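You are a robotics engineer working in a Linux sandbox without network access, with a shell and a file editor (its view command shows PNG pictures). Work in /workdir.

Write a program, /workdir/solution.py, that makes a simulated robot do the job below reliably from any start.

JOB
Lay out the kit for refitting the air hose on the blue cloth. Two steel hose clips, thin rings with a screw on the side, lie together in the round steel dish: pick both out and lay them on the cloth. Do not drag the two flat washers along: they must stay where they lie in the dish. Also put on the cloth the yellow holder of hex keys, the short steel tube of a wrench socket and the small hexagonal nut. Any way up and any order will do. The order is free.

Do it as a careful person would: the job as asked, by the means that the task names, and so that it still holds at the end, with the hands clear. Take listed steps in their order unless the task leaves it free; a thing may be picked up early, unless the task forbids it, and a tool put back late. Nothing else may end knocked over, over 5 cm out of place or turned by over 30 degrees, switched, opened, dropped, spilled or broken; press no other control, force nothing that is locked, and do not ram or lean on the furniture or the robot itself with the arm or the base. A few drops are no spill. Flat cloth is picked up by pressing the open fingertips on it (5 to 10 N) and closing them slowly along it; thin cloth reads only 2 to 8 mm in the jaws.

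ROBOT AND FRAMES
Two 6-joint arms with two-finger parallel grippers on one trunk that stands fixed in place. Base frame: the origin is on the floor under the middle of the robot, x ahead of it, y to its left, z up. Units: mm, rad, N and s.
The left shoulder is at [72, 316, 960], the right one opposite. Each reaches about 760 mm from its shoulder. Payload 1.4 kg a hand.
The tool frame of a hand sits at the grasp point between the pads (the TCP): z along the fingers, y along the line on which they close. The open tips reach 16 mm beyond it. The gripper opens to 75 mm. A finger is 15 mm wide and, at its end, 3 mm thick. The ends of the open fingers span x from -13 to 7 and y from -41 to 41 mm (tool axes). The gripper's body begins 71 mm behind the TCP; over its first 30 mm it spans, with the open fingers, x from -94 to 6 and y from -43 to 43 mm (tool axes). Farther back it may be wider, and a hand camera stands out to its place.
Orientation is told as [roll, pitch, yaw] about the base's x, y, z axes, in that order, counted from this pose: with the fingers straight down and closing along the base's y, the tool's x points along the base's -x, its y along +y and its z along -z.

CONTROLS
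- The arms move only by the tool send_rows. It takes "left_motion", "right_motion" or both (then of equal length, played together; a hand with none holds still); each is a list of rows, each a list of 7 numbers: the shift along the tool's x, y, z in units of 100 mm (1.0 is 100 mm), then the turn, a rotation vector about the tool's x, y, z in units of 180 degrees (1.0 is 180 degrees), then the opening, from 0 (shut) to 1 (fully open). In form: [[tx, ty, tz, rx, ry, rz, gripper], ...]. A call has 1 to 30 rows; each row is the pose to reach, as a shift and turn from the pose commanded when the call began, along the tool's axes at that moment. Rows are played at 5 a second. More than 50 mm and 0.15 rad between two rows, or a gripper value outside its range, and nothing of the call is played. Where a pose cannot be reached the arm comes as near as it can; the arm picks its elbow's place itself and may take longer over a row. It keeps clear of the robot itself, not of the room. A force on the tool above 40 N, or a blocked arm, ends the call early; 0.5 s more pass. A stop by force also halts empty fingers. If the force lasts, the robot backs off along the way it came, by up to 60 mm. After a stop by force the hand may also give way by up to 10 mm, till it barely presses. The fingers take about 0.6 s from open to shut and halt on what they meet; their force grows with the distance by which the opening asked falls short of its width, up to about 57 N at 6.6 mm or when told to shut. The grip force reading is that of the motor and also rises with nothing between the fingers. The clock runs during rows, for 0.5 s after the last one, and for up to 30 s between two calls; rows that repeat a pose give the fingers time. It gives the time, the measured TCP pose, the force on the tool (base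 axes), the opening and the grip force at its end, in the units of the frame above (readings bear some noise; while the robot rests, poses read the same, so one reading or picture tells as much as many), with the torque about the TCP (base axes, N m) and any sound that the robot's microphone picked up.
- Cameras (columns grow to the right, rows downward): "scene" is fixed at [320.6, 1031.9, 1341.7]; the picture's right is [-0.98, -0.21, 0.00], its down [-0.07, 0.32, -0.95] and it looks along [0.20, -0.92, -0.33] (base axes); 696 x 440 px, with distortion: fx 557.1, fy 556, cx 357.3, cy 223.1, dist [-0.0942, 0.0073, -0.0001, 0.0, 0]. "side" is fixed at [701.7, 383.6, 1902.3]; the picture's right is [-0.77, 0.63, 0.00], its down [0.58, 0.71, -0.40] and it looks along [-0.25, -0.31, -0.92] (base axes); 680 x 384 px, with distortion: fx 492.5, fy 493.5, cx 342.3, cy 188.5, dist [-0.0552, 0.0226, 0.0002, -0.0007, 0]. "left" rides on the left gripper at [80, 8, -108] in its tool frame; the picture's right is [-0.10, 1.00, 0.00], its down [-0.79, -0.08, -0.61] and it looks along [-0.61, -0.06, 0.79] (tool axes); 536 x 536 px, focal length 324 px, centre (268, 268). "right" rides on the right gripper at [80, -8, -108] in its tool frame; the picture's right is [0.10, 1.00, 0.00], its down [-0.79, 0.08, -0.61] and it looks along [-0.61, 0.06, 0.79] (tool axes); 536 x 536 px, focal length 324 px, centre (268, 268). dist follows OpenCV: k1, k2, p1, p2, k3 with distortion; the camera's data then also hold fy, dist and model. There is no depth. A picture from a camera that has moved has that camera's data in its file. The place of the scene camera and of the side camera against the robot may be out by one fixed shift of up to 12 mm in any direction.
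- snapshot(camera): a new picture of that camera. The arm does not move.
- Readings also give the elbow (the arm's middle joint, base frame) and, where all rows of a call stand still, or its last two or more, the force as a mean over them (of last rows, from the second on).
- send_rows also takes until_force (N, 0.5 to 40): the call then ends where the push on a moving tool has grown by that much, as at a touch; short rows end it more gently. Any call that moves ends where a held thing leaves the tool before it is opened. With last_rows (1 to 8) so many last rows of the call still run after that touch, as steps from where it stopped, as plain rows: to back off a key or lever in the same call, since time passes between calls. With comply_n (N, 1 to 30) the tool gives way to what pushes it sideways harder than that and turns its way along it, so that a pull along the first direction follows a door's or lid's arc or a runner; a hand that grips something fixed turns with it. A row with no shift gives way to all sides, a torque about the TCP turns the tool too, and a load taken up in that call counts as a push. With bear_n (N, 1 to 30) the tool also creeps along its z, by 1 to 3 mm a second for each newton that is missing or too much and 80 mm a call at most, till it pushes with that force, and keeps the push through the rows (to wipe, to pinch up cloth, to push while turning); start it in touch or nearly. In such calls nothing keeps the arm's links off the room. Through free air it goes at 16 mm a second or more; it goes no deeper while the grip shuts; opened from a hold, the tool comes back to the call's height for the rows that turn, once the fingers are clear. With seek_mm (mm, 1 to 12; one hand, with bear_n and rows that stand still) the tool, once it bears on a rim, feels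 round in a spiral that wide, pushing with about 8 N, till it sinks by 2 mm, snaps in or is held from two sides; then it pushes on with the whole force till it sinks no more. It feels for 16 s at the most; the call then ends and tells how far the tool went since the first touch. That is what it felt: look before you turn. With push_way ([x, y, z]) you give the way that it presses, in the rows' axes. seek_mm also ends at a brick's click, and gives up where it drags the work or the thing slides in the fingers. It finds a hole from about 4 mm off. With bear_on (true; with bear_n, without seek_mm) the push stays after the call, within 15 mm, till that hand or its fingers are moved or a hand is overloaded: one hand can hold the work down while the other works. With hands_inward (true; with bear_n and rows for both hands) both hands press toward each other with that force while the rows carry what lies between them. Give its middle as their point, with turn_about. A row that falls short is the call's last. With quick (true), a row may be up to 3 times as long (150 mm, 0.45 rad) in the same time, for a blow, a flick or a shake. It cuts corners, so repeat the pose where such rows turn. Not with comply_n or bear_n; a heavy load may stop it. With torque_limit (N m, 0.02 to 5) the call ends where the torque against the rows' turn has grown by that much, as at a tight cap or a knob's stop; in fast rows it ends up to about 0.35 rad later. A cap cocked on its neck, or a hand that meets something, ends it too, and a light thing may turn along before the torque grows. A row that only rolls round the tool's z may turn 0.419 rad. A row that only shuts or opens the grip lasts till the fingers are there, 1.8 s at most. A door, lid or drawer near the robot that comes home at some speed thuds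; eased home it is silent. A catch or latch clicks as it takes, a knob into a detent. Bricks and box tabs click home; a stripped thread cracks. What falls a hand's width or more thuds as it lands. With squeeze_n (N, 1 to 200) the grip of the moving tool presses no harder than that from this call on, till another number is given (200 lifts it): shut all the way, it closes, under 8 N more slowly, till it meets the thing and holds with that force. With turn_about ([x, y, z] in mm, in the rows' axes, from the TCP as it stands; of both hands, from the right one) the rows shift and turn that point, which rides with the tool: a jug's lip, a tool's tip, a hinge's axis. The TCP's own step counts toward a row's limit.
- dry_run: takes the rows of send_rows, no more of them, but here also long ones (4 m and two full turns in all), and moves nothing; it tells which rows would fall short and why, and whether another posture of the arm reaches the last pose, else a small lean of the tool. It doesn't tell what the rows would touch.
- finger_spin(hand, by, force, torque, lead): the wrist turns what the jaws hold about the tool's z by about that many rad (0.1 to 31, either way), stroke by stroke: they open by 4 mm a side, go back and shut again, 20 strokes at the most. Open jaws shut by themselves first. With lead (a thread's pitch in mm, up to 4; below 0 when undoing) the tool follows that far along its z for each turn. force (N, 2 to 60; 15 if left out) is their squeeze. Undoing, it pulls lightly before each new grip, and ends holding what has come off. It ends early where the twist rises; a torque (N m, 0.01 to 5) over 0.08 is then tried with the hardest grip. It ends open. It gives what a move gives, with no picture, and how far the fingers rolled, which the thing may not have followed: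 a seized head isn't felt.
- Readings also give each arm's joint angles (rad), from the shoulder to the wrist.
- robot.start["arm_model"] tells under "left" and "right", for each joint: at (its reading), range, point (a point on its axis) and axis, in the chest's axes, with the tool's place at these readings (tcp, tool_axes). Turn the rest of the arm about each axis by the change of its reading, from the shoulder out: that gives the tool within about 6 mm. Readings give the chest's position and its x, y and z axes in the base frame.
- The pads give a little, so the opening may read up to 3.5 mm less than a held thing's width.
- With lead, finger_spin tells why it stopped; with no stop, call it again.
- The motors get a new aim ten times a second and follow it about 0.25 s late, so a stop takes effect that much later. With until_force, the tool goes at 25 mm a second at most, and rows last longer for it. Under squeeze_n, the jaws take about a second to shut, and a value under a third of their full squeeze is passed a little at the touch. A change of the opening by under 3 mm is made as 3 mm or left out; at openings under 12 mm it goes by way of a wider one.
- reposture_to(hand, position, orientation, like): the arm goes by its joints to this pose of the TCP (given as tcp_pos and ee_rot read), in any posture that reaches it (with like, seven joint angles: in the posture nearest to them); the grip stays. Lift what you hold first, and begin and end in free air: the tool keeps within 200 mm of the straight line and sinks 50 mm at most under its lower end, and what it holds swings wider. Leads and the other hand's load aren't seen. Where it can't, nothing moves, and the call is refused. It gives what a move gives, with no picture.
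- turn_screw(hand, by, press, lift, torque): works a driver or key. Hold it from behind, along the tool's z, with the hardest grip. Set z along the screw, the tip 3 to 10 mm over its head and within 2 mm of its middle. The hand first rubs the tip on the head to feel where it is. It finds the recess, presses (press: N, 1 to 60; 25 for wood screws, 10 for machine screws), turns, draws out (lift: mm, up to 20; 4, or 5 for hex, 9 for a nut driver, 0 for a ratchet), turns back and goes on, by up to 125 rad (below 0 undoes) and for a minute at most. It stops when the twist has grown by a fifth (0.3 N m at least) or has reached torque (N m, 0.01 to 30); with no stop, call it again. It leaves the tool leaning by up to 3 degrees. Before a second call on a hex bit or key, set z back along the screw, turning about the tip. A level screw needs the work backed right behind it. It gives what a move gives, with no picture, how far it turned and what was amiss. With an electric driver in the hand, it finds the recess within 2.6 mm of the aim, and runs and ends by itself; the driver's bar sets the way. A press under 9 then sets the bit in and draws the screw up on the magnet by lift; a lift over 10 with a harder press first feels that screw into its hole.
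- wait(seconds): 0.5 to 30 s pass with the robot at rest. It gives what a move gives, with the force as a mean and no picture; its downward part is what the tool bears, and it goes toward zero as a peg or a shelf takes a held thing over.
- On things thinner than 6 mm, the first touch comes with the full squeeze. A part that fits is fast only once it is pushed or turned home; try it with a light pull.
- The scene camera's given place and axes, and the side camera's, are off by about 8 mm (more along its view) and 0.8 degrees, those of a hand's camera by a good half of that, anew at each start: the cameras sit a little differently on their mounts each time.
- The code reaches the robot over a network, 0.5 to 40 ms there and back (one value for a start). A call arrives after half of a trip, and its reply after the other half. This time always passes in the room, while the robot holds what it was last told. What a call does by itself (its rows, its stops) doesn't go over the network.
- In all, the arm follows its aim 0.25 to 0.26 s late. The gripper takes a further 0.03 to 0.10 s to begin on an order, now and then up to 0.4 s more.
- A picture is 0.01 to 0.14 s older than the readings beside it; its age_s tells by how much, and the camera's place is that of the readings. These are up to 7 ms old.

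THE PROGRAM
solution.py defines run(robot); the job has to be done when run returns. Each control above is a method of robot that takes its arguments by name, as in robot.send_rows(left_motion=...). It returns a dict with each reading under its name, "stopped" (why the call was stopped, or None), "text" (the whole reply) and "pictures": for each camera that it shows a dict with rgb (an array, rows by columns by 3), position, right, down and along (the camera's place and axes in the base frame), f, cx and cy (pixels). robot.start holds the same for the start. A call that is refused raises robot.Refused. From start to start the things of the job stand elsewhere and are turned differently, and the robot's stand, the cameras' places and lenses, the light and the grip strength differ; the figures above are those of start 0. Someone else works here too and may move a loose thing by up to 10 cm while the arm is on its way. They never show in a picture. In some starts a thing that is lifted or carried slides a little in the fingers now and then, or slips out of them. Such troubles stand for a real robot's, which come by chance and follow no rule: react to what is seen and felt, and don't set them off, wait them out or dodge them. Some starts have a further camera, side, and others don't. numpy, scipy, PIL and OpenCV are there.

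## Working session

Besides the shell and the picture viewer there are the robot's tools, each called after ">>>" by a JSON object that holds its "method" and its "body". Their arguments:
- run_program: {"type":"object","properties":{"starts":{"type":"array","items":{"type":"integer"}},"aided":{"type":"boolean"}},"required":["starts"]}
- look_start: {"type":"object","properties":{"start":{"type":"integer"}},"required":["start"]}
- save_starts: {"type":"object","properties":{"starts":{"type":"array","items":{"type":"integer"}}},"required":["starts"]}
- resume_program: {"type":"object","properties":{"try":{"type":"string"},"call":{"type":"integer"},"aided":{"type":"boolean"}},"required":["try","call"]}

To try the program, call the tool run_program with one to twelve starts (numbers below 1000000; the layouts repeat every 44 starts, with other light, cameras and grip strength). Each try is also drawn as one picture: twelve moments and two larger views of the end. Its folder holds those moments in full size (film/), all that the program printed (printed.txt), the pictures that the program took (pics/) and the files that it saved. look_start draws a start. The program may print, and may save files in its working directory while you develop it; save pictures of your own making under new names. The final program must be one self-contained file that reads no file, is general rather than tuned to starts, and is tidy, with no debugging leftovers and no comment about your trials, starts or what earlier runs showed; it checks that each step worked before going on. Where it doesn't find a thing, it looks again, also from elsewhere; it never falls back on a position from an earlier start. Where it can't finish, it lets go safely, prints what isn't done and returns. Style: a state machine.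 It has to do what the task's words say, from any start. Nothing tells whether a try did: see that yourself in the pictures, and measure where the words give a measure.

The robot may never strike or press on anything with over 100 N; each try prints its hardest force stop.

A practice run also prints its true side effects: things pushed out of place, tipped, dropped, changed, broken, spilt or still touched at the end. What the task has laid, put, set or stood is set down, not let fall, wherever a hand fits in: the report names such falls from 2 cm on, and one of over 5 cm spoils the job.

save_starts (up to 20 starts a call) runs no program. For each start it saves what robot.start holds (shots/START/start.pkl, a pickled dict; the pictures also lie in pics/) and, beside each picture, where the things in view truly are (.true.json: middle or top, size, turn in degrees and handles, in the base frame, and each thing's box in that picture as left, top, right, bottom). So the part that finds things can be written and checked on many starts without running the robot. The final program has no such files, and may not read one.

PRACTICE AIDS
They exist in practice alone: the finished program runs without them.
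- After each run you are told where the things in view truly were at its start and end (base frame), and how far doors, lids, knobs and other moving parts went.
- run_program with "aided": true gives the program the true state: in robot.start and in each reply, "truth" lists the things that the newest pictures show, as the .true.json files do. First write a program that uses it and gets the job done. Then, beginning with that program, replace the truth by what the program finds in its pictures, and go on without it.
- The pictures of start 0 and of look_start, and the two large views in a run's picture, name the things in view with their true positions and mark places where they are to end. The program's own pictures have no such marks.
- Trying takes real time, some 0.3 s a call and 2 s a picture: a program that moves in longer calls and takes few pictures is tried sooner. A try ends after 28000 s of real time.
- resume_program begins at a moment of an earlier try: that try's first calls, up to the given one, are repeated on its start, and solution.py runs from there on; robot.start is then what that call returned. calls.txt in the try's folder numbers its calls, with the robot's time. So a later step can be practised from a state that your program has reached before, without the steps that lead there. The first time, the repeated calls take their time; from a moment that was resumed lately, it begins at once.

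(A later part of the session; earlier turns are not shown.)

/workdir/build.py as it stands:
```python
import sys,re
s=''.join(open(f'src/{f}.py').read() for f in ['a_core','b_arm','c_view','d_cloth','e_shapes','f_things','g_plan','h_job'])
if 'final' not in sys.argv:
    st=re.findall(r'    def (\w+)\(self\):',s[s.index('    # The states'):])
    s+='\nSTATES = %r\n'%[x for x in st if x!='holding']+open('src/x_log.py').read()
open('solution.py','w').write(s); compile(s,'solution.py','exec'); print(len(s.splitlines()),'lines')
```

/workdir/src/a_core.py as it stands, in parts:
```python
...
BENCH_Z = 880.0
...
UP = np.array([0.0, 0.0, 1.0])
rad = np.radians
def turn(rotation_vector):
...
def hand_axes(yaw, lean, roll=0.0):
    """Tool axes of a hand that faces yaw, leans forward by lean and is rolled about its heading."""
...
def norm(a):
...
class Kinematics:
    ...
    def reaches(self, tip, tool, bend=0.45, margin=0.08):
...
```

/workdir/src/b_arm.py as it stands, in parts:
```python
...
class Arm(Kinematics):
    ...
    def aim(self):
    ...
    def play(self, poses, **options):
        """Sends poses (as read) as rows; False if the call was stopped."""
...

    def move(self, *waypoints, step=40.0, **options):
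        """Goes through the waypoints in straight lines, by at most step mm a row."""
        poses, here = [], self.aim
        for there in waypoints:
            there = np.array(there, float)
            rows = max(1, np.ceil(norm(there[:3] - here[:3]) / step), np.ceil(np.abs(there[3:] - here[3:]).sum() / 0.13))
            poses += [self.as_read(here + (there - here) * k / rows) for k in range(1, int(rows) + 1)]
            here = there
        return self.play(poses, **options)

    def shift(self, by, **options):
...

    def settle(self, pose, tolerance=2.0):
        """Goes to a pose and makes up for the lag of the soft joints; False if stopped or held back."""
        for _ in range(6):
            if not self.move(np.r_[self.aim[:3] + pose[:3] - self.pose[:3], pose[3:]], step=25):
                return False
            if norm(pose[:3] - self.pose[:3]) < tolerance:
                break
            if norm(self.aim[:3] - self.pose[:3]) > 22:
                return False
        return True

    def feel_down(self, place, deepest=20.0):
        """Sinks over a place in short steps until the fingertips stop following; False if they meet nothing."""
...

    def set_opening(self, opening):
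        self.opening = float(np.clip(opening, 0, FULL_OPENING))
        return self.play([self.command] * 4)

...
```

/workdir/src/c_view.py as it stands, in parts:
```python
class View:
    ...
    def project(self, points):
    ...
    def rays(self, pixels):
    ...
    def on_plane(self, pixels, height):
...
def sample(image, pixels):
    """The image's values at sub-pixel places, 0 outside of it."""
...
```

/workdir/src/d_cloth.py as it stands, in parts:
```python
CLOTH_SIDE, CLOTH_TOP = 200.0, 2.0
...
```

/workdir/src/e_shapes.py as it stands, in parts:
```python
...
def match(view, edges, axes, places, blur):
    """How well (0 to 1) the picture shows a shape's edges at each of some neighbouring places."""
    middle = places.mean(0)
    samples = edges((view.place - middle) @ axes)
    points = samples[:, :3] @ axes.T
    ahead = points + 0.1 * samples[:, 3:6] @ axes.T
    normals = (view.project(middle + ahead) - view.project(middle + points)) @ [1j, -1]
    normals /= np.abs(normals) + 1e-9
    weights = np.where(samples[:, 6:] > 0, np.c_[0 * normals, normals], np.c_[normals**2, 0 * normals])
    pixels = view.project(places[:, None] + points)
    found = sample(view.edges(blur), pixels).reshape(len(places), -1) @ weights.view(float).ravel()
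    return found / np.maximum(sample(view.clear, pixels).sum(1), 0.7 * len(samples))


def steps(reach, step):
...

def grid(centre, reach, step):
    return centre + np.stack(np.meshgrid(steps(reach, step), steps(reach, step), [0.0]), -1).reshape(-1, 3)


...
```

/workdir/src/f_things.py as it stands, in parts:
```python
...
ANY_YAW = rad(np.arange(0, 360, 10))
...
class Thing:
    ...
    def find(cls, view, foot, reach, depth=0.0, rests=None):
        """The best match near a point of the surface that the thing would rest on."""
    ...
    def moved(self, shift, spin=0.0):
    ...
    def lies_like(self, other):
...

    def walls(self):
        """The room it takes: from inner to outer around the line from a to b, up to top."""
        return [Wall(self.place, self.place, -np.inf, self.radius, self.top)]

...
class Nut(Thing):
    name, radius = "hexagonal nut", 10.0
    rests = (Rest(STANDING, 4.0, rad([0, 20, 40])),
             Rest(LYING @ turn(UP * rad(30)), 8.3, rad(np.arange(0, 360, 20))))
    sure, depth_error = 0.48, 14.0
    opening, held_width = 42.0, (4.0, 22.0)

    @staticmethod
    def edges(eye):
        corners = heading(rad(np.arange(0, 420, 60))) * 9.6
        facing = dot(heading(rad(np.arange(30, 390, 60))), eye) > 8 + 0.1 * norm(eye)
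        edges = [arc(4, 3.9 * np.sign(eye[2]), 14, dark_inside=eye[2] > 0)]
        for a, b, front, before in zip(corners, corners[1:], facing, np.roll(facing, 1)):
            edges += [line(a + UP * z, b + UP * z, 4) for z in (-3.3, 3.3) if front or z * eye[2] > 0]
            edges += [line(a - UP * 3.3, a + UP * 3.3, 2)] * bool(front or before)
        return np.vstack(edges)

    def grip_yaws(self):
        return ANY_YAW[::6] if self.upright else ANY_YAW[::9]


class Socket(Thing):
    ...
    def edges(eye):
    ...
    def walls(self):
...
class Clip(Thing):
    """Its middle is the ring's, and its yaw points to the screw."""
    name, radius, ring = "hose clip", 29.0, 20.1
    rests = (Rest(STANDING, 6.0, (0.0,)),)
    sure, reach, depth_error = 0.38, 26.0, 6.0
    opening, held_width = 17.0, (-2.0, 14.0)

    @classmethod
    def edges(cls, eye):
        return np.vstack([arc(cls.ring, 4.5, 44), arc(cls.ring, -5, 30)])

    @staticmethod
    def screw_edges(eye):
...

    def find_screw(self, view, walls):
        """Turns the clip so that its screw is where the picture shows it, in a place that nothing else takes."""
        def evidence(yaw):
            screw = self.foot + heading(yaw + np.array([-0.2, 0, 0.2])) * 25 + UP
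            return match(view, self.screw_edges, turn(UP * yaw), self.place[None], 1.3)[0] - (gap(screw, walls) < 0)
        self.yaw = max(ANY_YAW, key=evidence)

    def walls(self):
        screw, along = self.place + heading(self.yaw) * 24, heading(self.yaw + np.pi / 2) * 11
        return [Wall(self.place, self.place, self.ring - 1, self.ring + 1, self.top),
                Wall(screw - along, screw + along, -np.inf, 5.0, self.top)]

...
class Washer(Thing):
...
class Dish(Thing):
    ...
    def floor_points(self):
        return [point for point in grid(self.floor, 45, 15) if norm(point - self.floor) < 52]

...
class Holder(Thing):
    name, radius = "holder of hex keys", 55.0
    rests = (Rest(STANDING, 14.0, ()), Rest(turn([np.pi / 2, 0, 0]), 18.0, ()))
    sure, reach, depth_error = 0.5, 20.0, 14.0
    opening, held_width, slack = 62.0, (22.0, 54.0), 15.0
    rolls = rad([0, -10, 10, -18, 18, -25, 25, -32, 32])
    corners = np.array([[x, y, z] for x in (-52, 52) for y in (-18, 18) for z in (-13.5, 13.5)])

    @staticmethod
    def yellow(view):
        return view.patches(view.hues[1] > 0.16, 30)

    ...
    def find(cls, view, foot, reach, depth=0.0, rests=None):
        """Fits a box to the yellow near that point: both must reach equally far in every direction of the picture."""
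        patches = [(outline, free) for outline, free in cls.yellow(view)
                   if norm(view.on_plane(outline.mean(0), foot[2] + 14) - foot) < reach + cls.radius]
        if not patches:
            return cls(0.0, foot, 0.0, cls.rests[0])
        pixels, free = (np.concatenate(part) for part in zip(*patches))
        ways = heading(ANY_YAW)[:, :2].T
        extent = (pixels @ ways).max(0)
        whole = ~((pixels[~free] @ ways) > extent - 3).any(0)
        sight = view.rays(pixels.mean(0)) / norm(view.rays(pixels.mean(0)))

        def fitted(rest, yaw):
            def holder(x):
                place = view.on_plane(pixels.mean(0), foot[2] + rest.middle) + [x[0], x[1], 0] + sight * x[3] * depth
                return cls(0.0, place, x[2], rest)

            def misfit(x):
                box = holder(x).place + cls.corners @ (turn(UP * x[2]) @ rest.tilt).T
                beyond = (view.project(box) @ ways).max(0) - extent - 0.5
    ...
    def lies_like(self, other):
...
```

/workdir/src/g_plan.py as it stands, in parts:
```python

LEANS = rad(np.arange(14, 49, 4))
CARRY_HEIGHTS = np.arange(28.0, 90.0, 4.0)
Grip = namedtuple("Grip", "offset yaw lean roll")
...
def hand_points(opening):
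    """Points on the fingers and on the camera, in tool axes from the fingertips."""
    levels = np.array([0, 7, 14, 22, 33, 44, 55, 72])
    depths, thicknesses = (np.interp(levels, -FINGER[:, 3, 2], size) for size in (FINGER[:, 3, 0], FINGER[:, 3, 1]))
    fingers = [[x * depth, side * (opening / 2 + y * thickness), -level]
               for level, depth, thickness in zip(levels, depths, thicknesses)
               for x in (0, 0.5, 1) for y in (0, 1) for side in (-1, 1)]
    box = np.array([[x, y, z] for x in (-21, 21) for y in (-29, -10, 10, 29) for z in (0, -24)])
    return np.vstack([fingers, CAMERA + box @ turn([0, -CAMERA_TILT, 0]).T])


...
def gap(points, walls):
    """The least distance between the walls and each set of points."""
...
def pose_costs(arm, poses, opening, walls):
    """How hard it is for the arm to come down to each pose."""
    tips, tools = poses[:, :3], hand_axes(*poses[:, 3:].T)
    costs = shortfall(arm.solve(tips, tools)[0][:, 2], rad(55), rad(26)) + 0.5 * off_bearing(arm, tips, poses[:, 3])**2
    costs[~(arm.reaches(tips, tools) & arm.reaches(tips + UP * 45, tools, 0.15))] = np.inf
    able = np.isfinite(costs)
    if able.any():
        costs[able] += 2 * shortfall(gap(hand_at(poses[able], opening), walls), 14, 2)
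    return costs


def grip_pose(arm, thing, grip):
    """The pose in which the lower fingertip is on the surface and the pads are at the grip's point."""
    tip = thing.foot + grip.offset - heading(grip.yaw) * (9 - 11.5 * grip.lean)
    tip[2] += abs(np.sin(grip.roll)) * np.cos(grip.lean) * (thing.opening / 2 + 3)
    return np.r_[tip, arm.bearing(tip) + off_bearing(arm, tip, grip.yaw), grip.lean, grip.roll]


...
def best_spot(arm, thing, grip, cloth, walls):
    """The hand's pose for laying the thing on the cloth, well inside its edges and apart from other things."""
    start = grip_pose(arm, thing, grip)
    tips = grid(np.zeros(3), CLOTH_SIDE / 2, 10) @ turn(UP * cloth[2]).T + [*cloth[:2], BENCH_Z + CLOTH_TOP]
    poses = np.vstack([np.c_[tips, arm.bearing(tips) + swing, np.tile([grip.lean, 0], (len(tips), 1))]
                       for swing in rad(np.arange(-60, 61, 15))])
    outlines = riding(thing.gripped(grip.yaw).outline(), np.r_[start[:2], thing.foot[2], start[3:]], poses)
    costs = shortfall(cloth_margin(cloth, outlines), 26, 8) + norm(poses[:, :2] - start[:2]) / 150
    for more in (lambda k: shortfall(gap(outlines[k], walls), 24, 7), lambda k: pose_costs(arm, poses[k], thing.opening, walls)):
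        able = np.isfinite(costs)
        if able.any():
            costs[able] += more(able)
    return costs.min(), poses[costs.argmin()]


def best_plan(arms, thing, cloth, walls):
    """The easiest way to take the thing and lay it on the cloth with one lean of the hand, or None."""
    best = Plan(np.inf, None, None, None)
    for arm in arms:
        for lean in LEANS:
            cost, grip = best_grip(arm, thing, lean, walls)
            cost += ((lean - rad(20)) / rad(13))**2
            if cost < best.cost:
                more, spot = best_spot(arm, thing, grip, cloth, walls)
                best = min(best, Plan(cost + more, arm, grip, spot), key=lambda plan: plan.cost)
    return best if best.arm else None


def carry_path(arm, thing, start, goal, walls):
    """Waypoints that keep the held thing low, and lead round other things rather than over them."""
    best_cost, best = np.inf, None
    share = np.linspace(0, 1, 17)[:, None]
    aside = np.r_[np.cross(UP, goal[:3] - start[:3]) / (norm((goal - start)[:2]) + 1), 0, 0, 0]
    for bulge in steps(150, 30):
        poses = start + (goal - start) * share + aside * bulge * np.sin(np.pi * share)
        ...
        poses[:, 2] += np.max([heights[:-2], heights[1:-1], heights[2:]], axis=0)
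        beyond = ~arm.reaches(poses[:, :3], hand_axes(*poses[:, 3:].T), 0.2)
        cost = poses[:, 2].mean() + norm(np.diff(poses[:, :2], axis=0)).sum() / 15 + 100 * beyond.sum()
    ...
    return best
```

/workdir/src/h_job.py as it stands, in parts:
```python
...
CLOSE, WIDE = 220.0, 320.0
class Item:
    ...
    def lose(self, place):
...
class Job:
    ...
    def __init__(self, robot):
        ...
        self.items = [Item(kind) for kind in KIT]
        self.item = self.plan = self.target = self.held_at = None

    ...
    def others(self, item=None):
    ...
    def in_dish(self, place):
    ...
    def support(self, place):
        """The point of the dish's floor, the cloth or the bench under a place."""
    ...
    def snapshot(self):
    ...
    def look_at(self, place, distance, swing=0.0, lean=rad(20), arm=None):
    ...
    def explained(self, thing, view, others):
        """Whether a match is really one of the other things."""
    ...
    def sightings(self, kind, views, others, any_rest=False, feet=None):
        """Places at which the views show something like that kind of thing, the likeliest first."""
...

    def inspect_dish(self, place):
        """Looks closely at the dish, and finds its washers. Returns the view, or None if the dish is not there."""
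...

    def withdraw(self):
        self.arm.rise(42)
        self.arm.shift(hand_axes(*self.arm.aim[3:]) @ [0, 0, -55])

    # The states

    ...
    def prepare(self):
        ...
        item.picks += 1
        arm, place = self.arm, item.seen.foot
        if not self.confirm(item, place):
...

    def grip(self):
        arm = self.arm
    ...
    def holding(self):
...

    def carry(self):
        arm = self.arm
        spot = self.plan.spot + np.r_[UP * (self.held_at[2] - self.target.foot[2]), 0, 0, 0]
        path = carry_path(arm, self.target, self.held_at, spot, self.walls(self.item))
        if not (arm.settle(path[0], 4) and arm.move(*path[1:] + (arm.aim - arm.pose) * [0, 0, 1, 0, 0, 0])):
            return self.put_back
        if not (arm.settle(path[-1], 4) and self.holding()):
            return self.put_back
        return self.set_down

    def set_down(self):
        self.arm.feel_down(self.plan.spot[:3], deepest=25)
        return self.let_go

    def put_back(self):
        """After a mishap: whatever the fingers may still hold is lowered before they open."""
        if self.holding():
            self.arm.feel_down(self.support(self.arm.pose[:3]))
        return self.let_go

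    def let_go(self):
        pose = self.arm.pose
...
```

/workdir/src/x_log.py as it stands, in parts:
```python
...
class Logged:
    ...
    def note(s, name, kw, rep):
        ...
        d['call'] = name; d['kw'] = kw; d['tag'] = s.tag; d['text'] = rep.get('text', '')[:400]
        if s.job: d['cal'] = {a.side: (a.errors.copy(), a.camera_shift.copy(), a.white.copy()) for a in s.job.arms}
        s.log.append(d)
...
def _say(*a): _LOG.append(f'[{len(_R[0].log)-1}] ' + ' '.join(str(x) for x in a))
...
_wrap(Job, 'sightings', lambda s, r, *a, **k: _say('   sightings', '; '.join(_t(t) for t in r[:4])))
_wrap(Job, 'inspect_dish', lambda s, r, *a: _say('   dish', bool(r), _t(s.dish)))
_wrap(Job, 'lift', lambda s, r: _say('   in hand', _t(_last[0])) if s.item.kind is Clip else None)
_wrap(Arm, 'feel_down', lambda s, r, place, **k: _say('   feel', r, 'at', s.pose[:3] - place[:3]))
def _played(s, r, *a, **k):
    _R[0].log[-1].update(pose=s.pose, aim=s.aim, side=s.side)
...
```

View /workdir/mine/m.png

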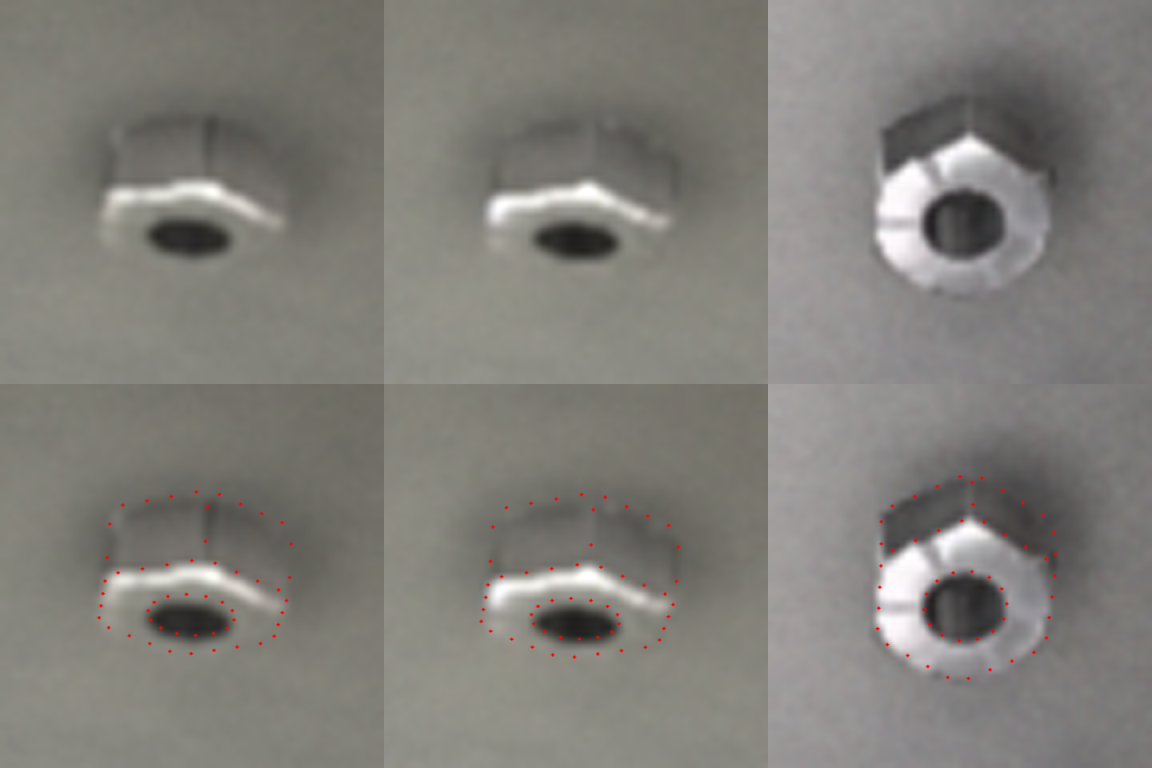

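```bash
cd /workdir && python3 - <<'E'
def sub(p,a,b,new):
    s=open(p).read(); i=s.index(a); j=s.index(b,i) if b else len(s); open(p,'w').write(s[:i]+new+s[j:])
def rep(p,a,b):
    s=open(p).read(); assert a in s,a; open(p,'w').write(s.replace(a,b))
sub('src/e_shapes.py','def grid(',None,'''def grid(reach, step):
    return np.stack(np.meshgrid(steps(reach, step), steps(reach, step)), -1).reshape(-1, 2)


def search(view, edges, tilt, place, reach, yaws, depth):
    """Best score, place and yaw of a shape seen within reach of a place, and within depth of its height."""
    scale = view.focal / norm(place - view.place)
    rise_per_pixel = (view.place - place)[2] / (scale * norm(edges(view.place - place)[:, :3]).max())
    reach, step = reach * scale, max(1.5, reach * scale / 12)
    while True:
        pixels = view.project(place) + grid(reach, step)
        places = np.vstack([view.on_plane(pixels, place[2] + rise) for rise in steps(depth, step * rise_per_pixel)])
        blur = 2.5 if step > 2.5 else 1.3 if step > 0.9 else 0.7
        scores = np.array([match(view, edges, turn(UP * yaw) @ tilt, places, blur) for yaw in yaws])
        k, n = np.unravel_index(scores.argmax(), scores.shape)
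        if step < 0.4:
            return scores[k, n], places[n], yaws[k]
        if len(yaws) > 1:
            yaws = yaws[k] + (yaws[1] - yaws[0]) * np.array([-0.5, 0, 0.5])
        place, reach, depth, step = places[n], step, min(depth, step * rise_per_pixel), step / 2
''')
rep('src/e_shapes.py','middle = places.mean(0)','middle = places[len(places) // 2]')
f='src/f_things.py'
sub(f,'    @staticmethod\n    def screw_edges','    def walls(self):\n        screw','''    def find_screw(self, view, walls):
        """Turns the clip toward the strongest contrast beside its ring that other things do not account for."""
        screw = np.array([[x, y, z] for x in (24, 26, 28) for y in range(-8, 11, 3) for z in (-2, 1.5, 5)])
        pixels = view.project(self.place + screw @ turn(np.outer(-ANY_YAW, UP)))
        strength = np.abs(view.slope).astype(np.float32)
        contrast = sample(strength / (strength + 10), pixels)
        behind = np.stack([view.on_plane(pixels, self.foot[2] + height) for height in (0.5, 2.5, 5, 8)], -2)
        contrast = np.where(gap(behind, walls) < 1.5, np.minimum(contrast, np.median(contrast)), contrast)
        self.yaw = ANY_YAW[contrast.mean(1).argmax()]

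''')
rep(f,"return [point for point in grid(self.floor, 45, 15) if norm(point - self.floor) < 52]","return [self.floor + [x, y, 0] for x, y in grid(45, 15) if np.hypot(x, y) < 52]")
rep(f,"        sight = view.rays(pixels.mean(0)) / norm(view.rays(pixels.mean(0)))\n","")
rep(f,"place = view.on_plane(pixels.mean(0), foot[2] + rest.middle) + [x[0], x[1], 0] + sight * x[3] * depth","place = view.on_plane(pixels.mean(0), foot[2] + rest.middle + x[3] * depth) + [x[0], x[1], 0]")
rep(f,"sure, reach, depth_error = 0.5, 20.0, 14.0","sure, reach, depth_error = 0.42, 20.0, 14.0")
rep(f,"sure, reach, depth_error = 0.38, 26.0, 6.0","sure, reach, depth_error = 0.38, 26.0, 6.5")
g='src/g_plan.py'
rep(g,"tips = grid(np.zeros(3), CLOTH_SIDE / 2, 10) @ turn(UP * cloth[2]).T + [*cloth[:2], BENCH_Z + CLOTH_TOP]","tips = grid(CLOTH_SIDE / 2, 10) @ turn(UP * cloth[2]).T[:2] + [*cloth[:2], BENCH_Z + CLOTH_TOP]")
rep(g,"rad(55), rad(26))","rad(52), rad(30))")
rep(g,"arm.reaches(tips + UP * 45, tools, 0.15)","arm.reaches(tips + UP * HOVER, tools, rad(20))")
rep(g,"LEANS = rad(np.arange(14, 49, 4))\n","LEANS = rad(np.arange(14, 51, 3))\nHOVER, TOUCH_GAP = 45.0, 2.5\n")
rep(g,"tip[2] += abs(","tip[2] += TOUCH_GAP + abs(")
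rep(g,"((lean - rad(20)) / rad(13))**2","((lean - rad(20)) / rad(10))**2")
rep(g,"hand_axes(*poses[:, 3:].T), 0.2)","hand_axes(*poses[:, 3:].T), rad(20))")
rep(g,"for x in (-21, 21) for y in (-29, -10, 10, 29) for z in (0, -24)","for x in (-18, 18) for y in (-26, -9, 9, 26) for z in (0, -24)")
b='src/b_arm.py'
rep(b,"        return self.play(poses, **options)\n","        return self.play(poses + poses[-1:] * rest)\n")
rep(b,"def move(self, *waypoints, step=40.0, **options):","def move(self, *waypoints, step=30.0, rest=1):")
rep(b,"by at most step mm a row.","by at most step mm a row, and rests for some rows.")
sub(b,'    def settle','    def set_opening','''    def feel_down(self, place, patience, deepest=20.0):
        """Sinks over a place in short steps until the fingertips stop following; False if they meet nothing.

        Near the place's height, falling behind by patience mm counts as a touch; higher up it takes more.
        """
        behind, following = 0.0, False
        while self.pose[2] > place[2] - deepest:
            before = self.pose[:3]
            height = before[2] - place[2]
            step = np.r_[np.clip(0.6 * (place - before)[:2], -2, 2) * (behind < 3), -np.clip(height / 3, 2.5, 6)]
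            if not self.shift(step, rest=0):
                return False
            short = self.pose[:3] - before - step
            behind = behind + norm(short) if short[2] > -0.6 * step[2] else 0.0
            following |= behind == 0
            if behind > (20 if not following else patience if height < 6 else 9):
                return self.shift(UP * min(behind, 8) * 0.8, rest=0)
        return False

    def rise(self, height):
        return self.move(np.r_[self.aim[:2], self.pose[2] + height, self.aim[3:]], step=8)

''')
h='src/h_job.py'
rep(h,"self.item = self.plan = self.target = self.held_at = None","self.item = self.plan = self.target = self.held_at = self.eye = None\n        self.corrections, self.felt = 0, False")
sub(h,'    def inspect_dish','    def withdraw','''    def inspect_dish(self, place, arm=None):
        """Looks closely at the dish, and finds its washers. Returns the view, or None if the dish is not there."""
        view = self.look_at(place, CLOSE, arm=arm)
        dish = Dish.find(view, np.r_[place[:2], BENCH_Z], 30, 14)
        if dish.score < Dish.sure:
            return None
        for item in self.items:
            if item.seen and self.in_dish(item.seen.place):
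                item.seen = item.seen.moved(dish.place - self.dish.place)
        self.dish = dish
        self.washers = [washer for washer in self.sightings(Washer, [view], [], feet=dish.floor_points())[:2]
                        if washer.score > Washer.sure]
        return view

    def confirm(self, item, place, arm=None):
        """Looks closely at a place, and notes the item as seen if it is there."""
        if self.in_dish(place):
            offset = place - self.dish.floor
            view = self.inspect_dish(self.dish.floor, arm)
            place = self.dish.floor + offset
        else:
            view = self.look_at(place, CLOSE, arm=arm)
        return view is not None and self.recognise(item, view, place)

    def recognise(self, item, view, place):
        rests = item.kind.rests if item.picks or item.searches > 1 else item.kind.rests[:1]
        thing = item.kind.find(view, self.support(place), 10 if self.in_dish(place) else 22, rests=rests)
        if thing.score < thing.sure or self.explained(thing, view, self.others(item)):
            return False
        if item.kind is Clip:
            thing.find_screw(view, self.walls(item))
        item.seen = thing
        return True

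    def track(self, depth):
        """Finds the target again from where the hand is; False if it has gone."""
        view, old = self.snapshot(), self.target
        foot, reach = old.foot, 14
        if self.in_dish(self.item.seen.place):
            from_dish = self.item.seen.foot - self.dish.foot
            foot, reach, depth = Dish.find(view, foot - from_dish, reach, depth).foot + from_dish, 6, 0
        new = old.find(view, foot, reach, depth, [old.rest])
        if new.score < 0.7 * old.sure or not new.lies_like(old):
            return False
        self.target, self.eye = old.moved(new.place - old.place), view.place
        return True

    def grip_pose(self, height=0.0):
        return grip_pose(self.arm, self.target, self.plan.grip) + [0, 0, height, 0, 0, 0]

''')
sub(h,'    def withdraw','    # The states','''    def withdraw(self):
        self.arm.rise(36)
        self.arm.shift(hand_axes(*self.arm.aim[3:]) @ [0, 0, -60])

''')
sub(h,'        arm, place = self.arm, item.seen.foot','    def grip(self)','''        if not self.confirm(item, item.seen.foot, self.arm):
            item.lose(item.seen.foot)
            return self.choose
        self.plan = best_plan([self.arm], item.seen, self.cloth, self.walls(item))
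        self.target, self.corrections, self.felt = item.seen, 0, False
        return self.approach if self.plan else self.choose

    def approach(self):
        """Turns the hand as planned, well short of the item, and looks again."""
        self.arm.opening = self.target.opening
        pose = self.grip_pose(HOVER)
        pose[:3] += hand_axes(*pose[3:]) @ [0, 0, -55]
        return self.hover if self.arm.move(pose) and self.track(16) else self.retreat

    def hover(self):
        """Brings the open fingers over the item, until a new picture agrees."""
        self.corrections += 1
        if self.corrections > 5 or not (self.arm.move(self.grip_pose(HOVER), step=10) and self.track(0 if self.felt else 8)):
            return self.retreat
        return self.descend if norm((self.grip_pose() - self.arm.pose)[:2]) < 8 else self.hover

    def descend(self):
        """Feels for the surface beside the item. Its height tells how far off the item really was in the last picture."""
        arm, expected = self.arm, self.grip_pose()
        if not arm.feel_down(expected[:3], patience=6) or arm.pose[2] - expected[2] > self.target.depth_error:
            return self.retreat
        sight = self.target.place - self.eye
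        self.target, self.felt = self.target.moved(sight * (arm.pose[2] - expected[2]) / sight[2]), True
        along, across, _ = (self.grip_pose() - arm.pose)[:3] @ turn(UP * expected[3])
        if abs(along) < self.target.slack and abs(across) < self.target.opening / 4:
            return self.grip
        arm.rise(30)
        return self.hover

''')
sub(h,'    def carry(self)','    def let_go','''    def carry(self):
        arm = self.arm
        spot = self.plan.spot + np.r_[UP * (self.held_at[2] - self.target.foot[2]), 0, 0, 0]
        path = carry_path(arm, self.target, self.held_at, spot, self.walls(self.item))
        path[:, 2] += max(0.0, (arm.aim - arm.pose)[2])
        return self.set_down if arm.move(*path, step=15) and self.holding() else self.put_back

    def set_down(self):
        self.arm.feel_down(self.plan.spot[:3] + UP * TOUCH_GAP, patience=2.5)
        return self.let_go

    def put_back(self):
        """After a mishap: whatever the fingers may still hold is lowered before they open."""
        if self.holding():
            self.arm.feel_down(self.support(self.arm.pose[:3]) + UP * TOUCH_GAP, patience=2.5)
        return self.let_go

''')
rep('src/x_log.py',"_say('   feel', r, 'at', s.pose[:3] - place[:3]))","_say('   feel', r, 'at', s.pose[:3] - place[:3]))\n_wrap(Job, 'descend', lambda s, r: _say('   after touch miss', (s.grip_pose() - s.arm.pose)[:3] @ turn(UP * s.plan.grip.yaw)))")
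rep('src/x_log.py',"lambda s, r, *a: _say('   dish'","lambda s, r, *a, **k: _say('   dish'")
rep('src/x_log.py',"        if s.job: d['cal']","        if s.job and s.job.target is not None: d['target'] = (type(s.job.target).__name__, s.job.target.foot, s.job.target.yaw, s.job.dish and s.job.dish.foot)\n        if s.job: d['cal']")
E
python3 build.py; python3 t26.py 2>&1 | awk 'NR%3==0' | cut -c1-200
```

```text
1280 lines
1 r c2 l26 r0 o0 b59/47 h30 | r c6 l35 b44/68 h65 | r c8 l38 b44/45 h65 | r c4 l17 b86/53 h30 | r c6 l23 b62/53 h34 5s
4 r c3 l29 r0 o0 b92/51 h30 | r c9 l41 b41/73 h65 | r c11 l44 b42/50 h65 | r c4 l20 b90/54 h34 | r c5 l26 b88/49 h34 5s
7 r c4 l38 r0 o0 b75/48 h30 | l c5 l29 b58/43 h65 | l c9 l41 b84/45 h65 | r c6 l29 b49/46 h46 | l c10 l38 b132/42 h46 5s
10 r c4 l35 r0 o10 b45/47 h30 | l c5 l29 b58/43 h65 | l c9 l41 b84/45 h65 | r c5 l29 b82/46 h30 | l c8 l41 b90/45 h42 4s
13 r c4 l35 r0 o10 b45/58 h30 | r c6 l35 b44/68 h65 | r c8 l38 b44/45 h65 | r c1 l20 b92/56 h30 | r c4 l17 b66/54 h30 4s
16 r c6 l38 r10 o10 b45/61 h35 | r c9 l41 b41/72 h65 | r c11 l44 b42/52 h65 | r c1 l23 b92/55 h30 | r c6 l32 b52/72 h50 4s
19 r c6 l38 r0 o0 b87/48 h30 | l c5 l29 b58/43 h65 | l c9 l41 b84/45 h65 | r c6 l29 b55/46 h46 | l c10 l38 b125/42 h46 4s
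23 r c2 l26 r0 o0 b75/47 h30 | r c6 l35 b44/68 h65 | r c8 l38 b44/45 h65 | r c4 l17 b100/53 h30 | r c4 l23 b72/53 h34 4s
26 l c8 l32 r18 o0 b41/49 h39 | l c7 l32 b71/47 h64 | l c6 l35 b76/44 h65 | l c3 l20 b101/50 h30 | l c6 l26 b105/50 h50 4s
29 r c6 l26 r-18 o0 b48/47 h40 | r c6 l35 b44/68 h65 | r c8 l38 b44/45 h65 | r c3 l17 b83/53 h30 | r c6 l23 b72/53 h34 4s
32 r c8 l26 r25 o0 b44/47 h43 | r c6 l35 b44/68 h65 | r c8 l38 b44/45 h65 | r c4 l17 b63/53 h30 | r c9 l38 b47/80 h30 4s
36 r c2 l26 r0 o0 b74/47 h30 | r c6 l35 b44/68 h65 | r c8 l38 b44/45 h65 | r c4 l17 b104/53 h30 | r c6 l29 b62/62 h54 5s
39 r c12 l50 r0 o10 b45/46 h30 | l c6 l35 b56/48 h65 | l c14 l38 b63/47 h65 | l c8 l44 b109/42 h34 | l c14 l44 b122/39 h46 4s
42 r c2 l26 r0 o0 b79/48 h30 | r c5 l29 b44/61 h65 | r c6 l35 b49/44 h65 | r c4 l20 b97/49 h50 | r c4 l20 b94/56 h34 4s
```

>>> {"method": "run_program", "body": {"starts": [0,2,4,11,24,25], "aided": true}}

```text
start 0: the program ran to its end; ended at 376 s after 334 calls; force stops 0; side effects: none; picture: runs/012_start0/film.png
truly, at the start (base frame, mm): hose clip middle [550.0, 280.0, 900.0], turned -90.0 degrees; shop cloth middle [600.0, 100.0, 881.0], its own corners [[491.0, 188.0, 881.0], [513.0, -9.0, 881.0], [710.0, 11.0, 883.0], [689.0, 210.0, 881.0]], 100% lying open; hose clip middle [550.0, 322.0, 900.0], turned -90.0 degrees; nut middle [379.0, 223.0, 884.0], turned -162.0 degrees; socket middle [403.0, 153.0, 894.0], turned 52.0 degrees; hex key set middle [618.0, -79.0, 894.0], turned 176.0 degrees; washer middle [590.0, 300.0, 895.0], turned -90.0 degrees; washer middle [510.0, 290.0, 895.0], turned -90.0 degrees; cross-head screwdriver middle [642.0, -268.0, 893.0], turned -82.0 degrees; lid middle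 [530.0, -220.0, 537.0], turned -80.0 degrees; steel parts dish middle [550.0, 300.0, 901.0], turned -90.0 degrees; torch middle [720.0, -280.0, 902.0], turned -78.0 degrees; data key middle [681.0, 600.0, 907.0], slid to -0.0 (shut 0.0, open 2.0)
truly, at the end (base frame, mm): hose clip middle [604.0, 148.0, 887.0], turned -79.0 degrees; shop cloth middle [590.0, 96.0, 881.0], its own corners [[467.0, 156.0, 881.0], [515.0, -14.0, 881.0], [710.0, 23.0, 883.0], [657.0, 216.0, 881.0]], 96% lying open; hose clip middle [538.0, 131.0, 887.0], turned -78.0 degrees; nut middle [509.0, 159.0, 885.0], turned 179.0 degrees; socket middle [533.0, 70.0, 895.0], turned 24.0 degrees; hex key set middle [581.0, 60.0, 895.0], turned -145.0 degrees; washer middle [590.0, 300.0, 895.0], turned -90.0 degrees; washer middle [507.0, 291.0, 895.0], turned -90.0 degrees; steel parts dish middle [550.0, 300.0, 901.0], turned -90.0 degrees; cross-head screwdriver middle [642.0, -268.0, 893.0], turned -82.0 degrees
truly, parts that move: data key slides from 0 (shut) to 2 (open) mm: -0 at the start, -0 to -0 on the way, -0 at the end; erase key slides from 0 (shut) to 2 (open) mm: -0 at the start, -0 to -0 on the way, -0 at the end; read key slides from 0 (shut) to 2 (open) mm: -0 at the start, -0 to -0 on the way, -0 at the end

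start 2: the program ran to its end; ended at 344 s after 295 calls; force stops 0; side effects: none; picture: runs/012_start2/film.png
truly, at the start (base frame, mm): hose clip middle [550.0, -20.0, 900.0], turned -90.0 degrees; shop cloth middle [600.0, -200.0, 881.0], its own corners [[491.0, -112.0, 881.0], [513.0, -309.0, 881.0], [710.0, -289.0, 883.0], [689.0, -90.0, 881.0]], 100% lying open; hose clip middle [550.0, 22.0, 900.0], turned -90.0 degrees; nut middle [424.0, 115.0, 884.0], turned -96.0 degrees; socket middle [453.0, -283.0, 894.0], turned 36.0 degrees; hex key set middle [438.0, -468.0, 894.0], turned 10.0 degrees; washer middle [590.0, 0.0, 895.0], turned -90.0 degrees; washer middle [510.0, -10.0, 895.0], turned -90.0 degrees; steel parts dish middle [550.0, 0.0, 901.0], turned -90.0 degrees; data key middle [681.0, 300.0, 907.0], slid to -0.0 (shut 0.0, open 2.0); erase key middle [711.0, 283.0, 907.0], slid to -0.0 (shut 0.0, open 2.0); fault code reader middle [723.0, 300.0, 891.0], turned -90.0 degrees
truly, at the end (base frame, mm): hose clip middle [632.0, -182.0, 887.0], turned -94.0 degrees; shop cloth middle [600.0, -196.0, 881.0], its own corners [[492.0, -107.0, 881.0], [511.0, -299.0, 881.0], [709.0, -283.0, 883.0], [688.0, -88.0, 881.0]], 99% lying open; hose clip middle [568.0, -147.0, 887.0], turned -90.0 degrees; nut middle [523.0, -124.0, 885.0], turned -123.0 degrees; socket middle [535.0, -190.0, 895.0], turned 94.0 degrees; hex key set middle [590.0, -249.0, 895.0], turned 5.0 degrees; washer middle [590.0, 0.0, 895.0], turned -90.0 degrees; washer middle [509.0, -10.0, 895.0], turned -90.0 degrees; cross-head screwdriver middle [642.0, -568.0, 893.0], turned -82.0 degrees
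truly, parts that move: data key slides from 0 (shut) to 2 (open) mm: -0 at the start, -0 to -0 on the way, -0 at the end; erase key slides from 0 (shut) to 2 (open) mm: -0 at the start, -0 to -0 on the way, -0 at the end; read key slides from 0 (shut) to 2 (open) mm: -0 at the start, -0 to -0 on the way, -0 at the end

start 4: the program ran to its end; ended at 472 s after 405 calls; force stops 0; side effects: none; picture: runs/012_start4/film.png
truly, at the start (base frame, mm): hose clip middle [550.0, 30.0, 900.0], turned -90.0 degrees; shop cloth middle [600.0, -150.0, 881.0], its own corners [[491.0, -62.0, 881.0], [513.0, -259.0, 881.0], [710.0, -239.0, 883.0], [689.0, -40.0, 881.0]], 100% lying open; hose clip middle [550.0, 72.0, 900.0], turned -90.0 degrees; nut middle [394.0, -49.0, 884.0], turned 167.0 degrees; socket middle [403.0, -128.0, 894.0], turned -91.0 degrees; hex key set middle [452.0, -438.0, 894.0], turned -36.0 degrees; washer middle [590.0, 50.0, 895.0], turned -90.0 degrees; washer middle [510.0, 40.0, 895.0], turned -90.0 degrees; steel parts dish middle [550.0, 50.0, 901.0], turned -90.0 degrees; data key middle [681.0, 350.0, 907.0], slid to -0.0 (shut 0.0, open 2.0); erase key middle [711.0, 333.0, 907.0], slid to -0.0 (shut 0.0, open 2.0); fault code reader middle [723.0, 350.0, 891.0], turned -90.0 degrees
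truly, at the end (base frame, mm): hose clip middle [550.0, -153.0, 887.0], turned -108.0 degrees; shop cloth middle [600.0, -150.0, 881.0], its own corners [[492.0, -62.0, 881.0], [512.0, -259.0, 881.0], [710.0, -238.0, 883.0], [689.0, -40.0, 881.0]], 100% lying open; hose clip middle [594.0, -98.0, 887.0], turned -84.0 degrees; nut middle [650.0, -125.0, 885.0], turned 121.0 degrees; socket middle [532.0, -88.0, 895.0], turned -115.0 degrees; hex key set middle [586.0, -202.0, 895.0], turned 10.0 degrees; washer middle [590.0, 50.0, 895.0], turned -90.0 degrees; washer middle [508.0, 40.0, 895.0], turned -91.0 degrees; cross-head screwdriver middle [642.0, -518.0, 893.0], turned -82.0 degrees
truly, parts that move: data key slides from 0 (shut) to 2 (open) mm: -0 at the start, -0 to -0 on the way, -0 at the end; erase key slides from 0 (shut) to 2 (open) mm: -0 at the start, -0 to -0 on the way, -0 at the end; read key slides from 0 (shut) to 2 (open) mm: -0 at the start, -0 to -0 on the way, -0 at the end
Not done: a washer is not seen where it lay in the dish.

start 11: the program ran to its end; ended at 389 s after 367 calls; force stops 0; side effects: none; picture: runs/012_start11/film.png
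truly, at the start (base frame, mm): hose clip middle [550.0, 280.0, 900.0], turned -90.0 degrees; shop cloth middle [600.0, 100.0, 881.0], its own corners [[491.0, 188.0, 881.0], [513.0, -9.0, 881.0], [710.0, 11.0, 883.0], [689.0, 210.0, 881.0]], 100% lying open; hose clip middle [550.0, 322.0, 900.0], turned -90.0 degrees; nut middle [385.0, 192.0, 884.0], turned 129.0 degrees; socket middle [395.0, 26.0, 894.0], turned 165.0 degrees; hex key set middle [623.0, -106.0, 894.0], turned 132.0 degrees; washer middle [590.0, 300.0, 895.0], turned -90.0 degrees; washer middle [510.0, 290.0, 895.0], turned -90.0 degrees; cross-head screwdriver middle [642.0, -268.0, 893.0], turned -82.0 degrees; steel parts dish middle [550.0, 300.0, 901.0], turned -90.0 degrees; lid middle [530.0, -220.0, 537.0], turned -80.0 degrees; data key middle [681.0, 600.0, 907.0], slid to -0.0 (shut 0.0, open 2.0); torch middle [720.0, -280.0, 902.0], turned -78.0 degrees; erase key middle [711.0, 583.0, 907.0], slid to -0.0 (shut 0.0, open 2.0); read key middle [711.0, 617.0, 907.0], slid to -0.0 (shut 0.0, open 2.0)
truly, at the end (base frame, mm): hose clip middle [547.0, 140.0, 887.0], turned -105.0 degrees; shop cloth middle [600.0, 94.0, 882.0], its own corners [[499.0, 181.0, 881.0], [513.0, -11.0, 881.0], [711.0, 13.0, 883.0], [682.0, 203.0, 881.0]], 95% lying open; hose clip middle [609.0, 143.0, 887.0], turned -164.0 degrees; nut middle [575.0, 93.0, 885.0], turned 165.0 degrees; socket middle [534.0, 86.0, 895.0], turned -167.0 degrees; hex key set middle [566.0, 41.0, 895.0], turned -145.0 degrees; washer middle [590.0, 300.0, 895.0], turned -90.0 degrees; washer middle [510.0, 290.0, 895.0], turned -90.0 degrees; steel parts dish middle [550.0, 300.0, 901.0], turned -90.0 degrees
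truly, parts that move: data key slides from 0 (shut) to 2 (open) mm: -0 at the start, -0 to -0 on the way, -0 at the end; erase key slides from 0 (shut) to 2 (open) mm: -0 at the start, -0 to -0 on the way, -0 at the end; read key slides from 0 (shut) to 2 (open) mm: -0 at the start, -0 to -0 on the way, -0 at the end

start 24: the program ran to its end; ended at 355 s after 279 calls; force stops 0; side effects: none; picture: runs/012_start24/film.png
truly, at the start (base frame, mm): hose clip middle [550.0, -20.0, 900.0], turned -90.0 degrees; shop cloth middle [600.0, -200.0, 881.0], its own corners [[491.0, -112.0, 881.0], [513.0, -309.0, 881.0], [710.0, -289.0, 883.0], [689.0, -90.0, 881.0]], 100% lying open; hose clip middle [550.0, 22.0, 900.0], turned -90.0 degrees; nut middle [516.0, 110.0, 884.0], turned -137.0 degrees; socket middle [392.0, -66.0, 894.0], turned 21.0 degrees; hex key set middle [574.0, -435.0, 894.0], turned -79.0 degrees; washer middle [590.0, 0.0, 895.0], turned -90.0 degrees; washer middle [510.0, -10.0, 895.0], turned -90.0 degrees; steel parts dish middle [550.0, 0.0, 901.0], turned -90.0 degrees; data key middle [681.0, 300.0, 907.0], slid to -0.0 (shut 0.0, open 2.0); erase key middle [711.0, 283.0, 907.0], slid to -0.0 (shut 0.0, open 2.0); read key middle [711.0, 317.0, 907.0], slid to -0.0 (shut 0.0, open 2.0); fault code reader middle [723.0, 300.0, 891.0], turned -90.0 degrees
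truly, at the end (base frame, mm): hose clip middle [631.0, -186.0, 887.0], turned -90.0 degrees; shop cloth middle [600.0, -200.0, 881.0], its own corners [[493.0, -111.0, 881.0], [512.0, -308.0, 881.0], [710.0, -289.0, 883.0], [690.0, -91.0, 881.0]], 100% lying open; hose clip middle [570.0, -150.0, 887.0], turned -90.0 degrees; nut middle [514.0, -131.0, 885.0], turned -148.0 degrees; socket middle [392.0, -66.0, 894.0], turned 21.0 degrees; hex key set middle [588.0, -252.0, 895.0], turned 6.0 degrees; washer middle [590.0, 0.0, 895.0], turned -90.0 degrees; washer middle [510.0, -10.0, 895.0], turned -90.0 degrees; cross-head screwdriver middle [642.0, -568.0, 893.0], turned -82.0 degrees
truly, parts that move: data key slides from 0 (shut) to 2 (open) mm: -0 at the start, -0 to -0 on the way, -0 at the end; erase key slides from 0 (shut) to 2 (open) mm: -0 at the start, -0 to -0 on the way, -0 at the end; read key slides from 0 (shut) to 2 (open) mm: -0 at the start, -0 to -0 on the way, -0 at the end
Not done: a wrench socket is not on the cloth.

start 25: the program ran to its end; ended at 621 s after 448 calls; force stops 0; side effects: none; picture: runs/012_start25/film.png
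truly, at the start (base frame, mm): hose clip middle [550.0, 80.0, 900.0], turned -90.0 degrees; shop cloth middle [600.0, -100.0, 881.0], its own corners [[491.0, -12.0, 881.0], [513.0, -209.0, 881.0], [710.0, -189.0, 883.0], [689.0, 10.0, 881.0]], 100% lying open; hose clip middle [550.0, 122.0, 900.0], turned -90.0 degrees; nut middle [475.0, 221.0, 884.0], turned 21.0 degrees; socket middle [408.0, 32.0, 894.0], turned -34.0 degrees; hex key set middle [491.0, -309.0, 894.0], turned -154.0 degrees; washer middle [590.0, 100.0, 895.0], turned -90.0 degrees; washer middle [510.0, 90.0, 895.0], turned -90.0 degrees; steel parts dish middle [550.0, 100.0, 901.0], turned -90.0 degrees; data key middle [681.0, 400.0, 907.0], slid to -0.0 (shut 0.0, open 2.0); cross-head screwdriver middle [642.0, -468.0, 893.0], turned -82.0 degrees; erase key middle [711.0, 383.0, 907.0], slid to -0.0 (shut 0.0, open 2.0); fault code reader middle [723.0, 400.0, 891.0], turned -90.0 degrees; lid middle [530.0, -420.0, 537.0], turned -80.0 degrees; read key middle [711.0, 417.0, 907.0], slid to -0.0 (shut 0.0, open 2.0)
truly, at the end (base frame, mm): hose clip middle [533.0, -64.0, 887.0], turned -84.0 degrees; shop cloth middle [593.0, -104.0, 881.0], its own corners [[476.0, -29.0, 881.0], [515.0, -213.0, 881.0], [710.0, -181.0, 883.0], [671.0, 12.0, 881.0]], 99% lying open; hose clip middle [415.0, 2.0, 886.0], turned -116.0 degrees; nut middle [525.0, -126.0, 885.0], turned 23.0 degrees; socket middle [398.0, 35.0, 894.0], turned -37.0 degrees; hex key set middle [586.0, -151.0, 895.0], turned -162.0 degrees; washer middle [590.0, 100.0, 895.0], turned -90.0 degrees; washer middle [507.0, 91.0, 895.0], turned -88.0 degrees; cross-head screwdriver middle [642.0, -468.0, 893.0], turned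 -82.0 degrees; data key middle [681.0, 400.0, 907.0], slid to -0.0 (shut 0.0, open 2.0)
truly, parts that move: data key slides from 0 (shut) to 2 (open) mm: -0 at the start, -0 to -0 on the way, -0 at the end; erase key slides from 0 (shut) to 2 (open) mm: -0 at the start, -0 to -0 on the way, -0 at the end; read key slides from 0 (shut) to 2 (open) mm: -0 at the start, -0 to -0 on the way, -0 at the end
Not done: a washer is not seen where it lay in the dish.
Not done: a hose clip is not on the cloth.
Not done: a wrench socket was not found.
```

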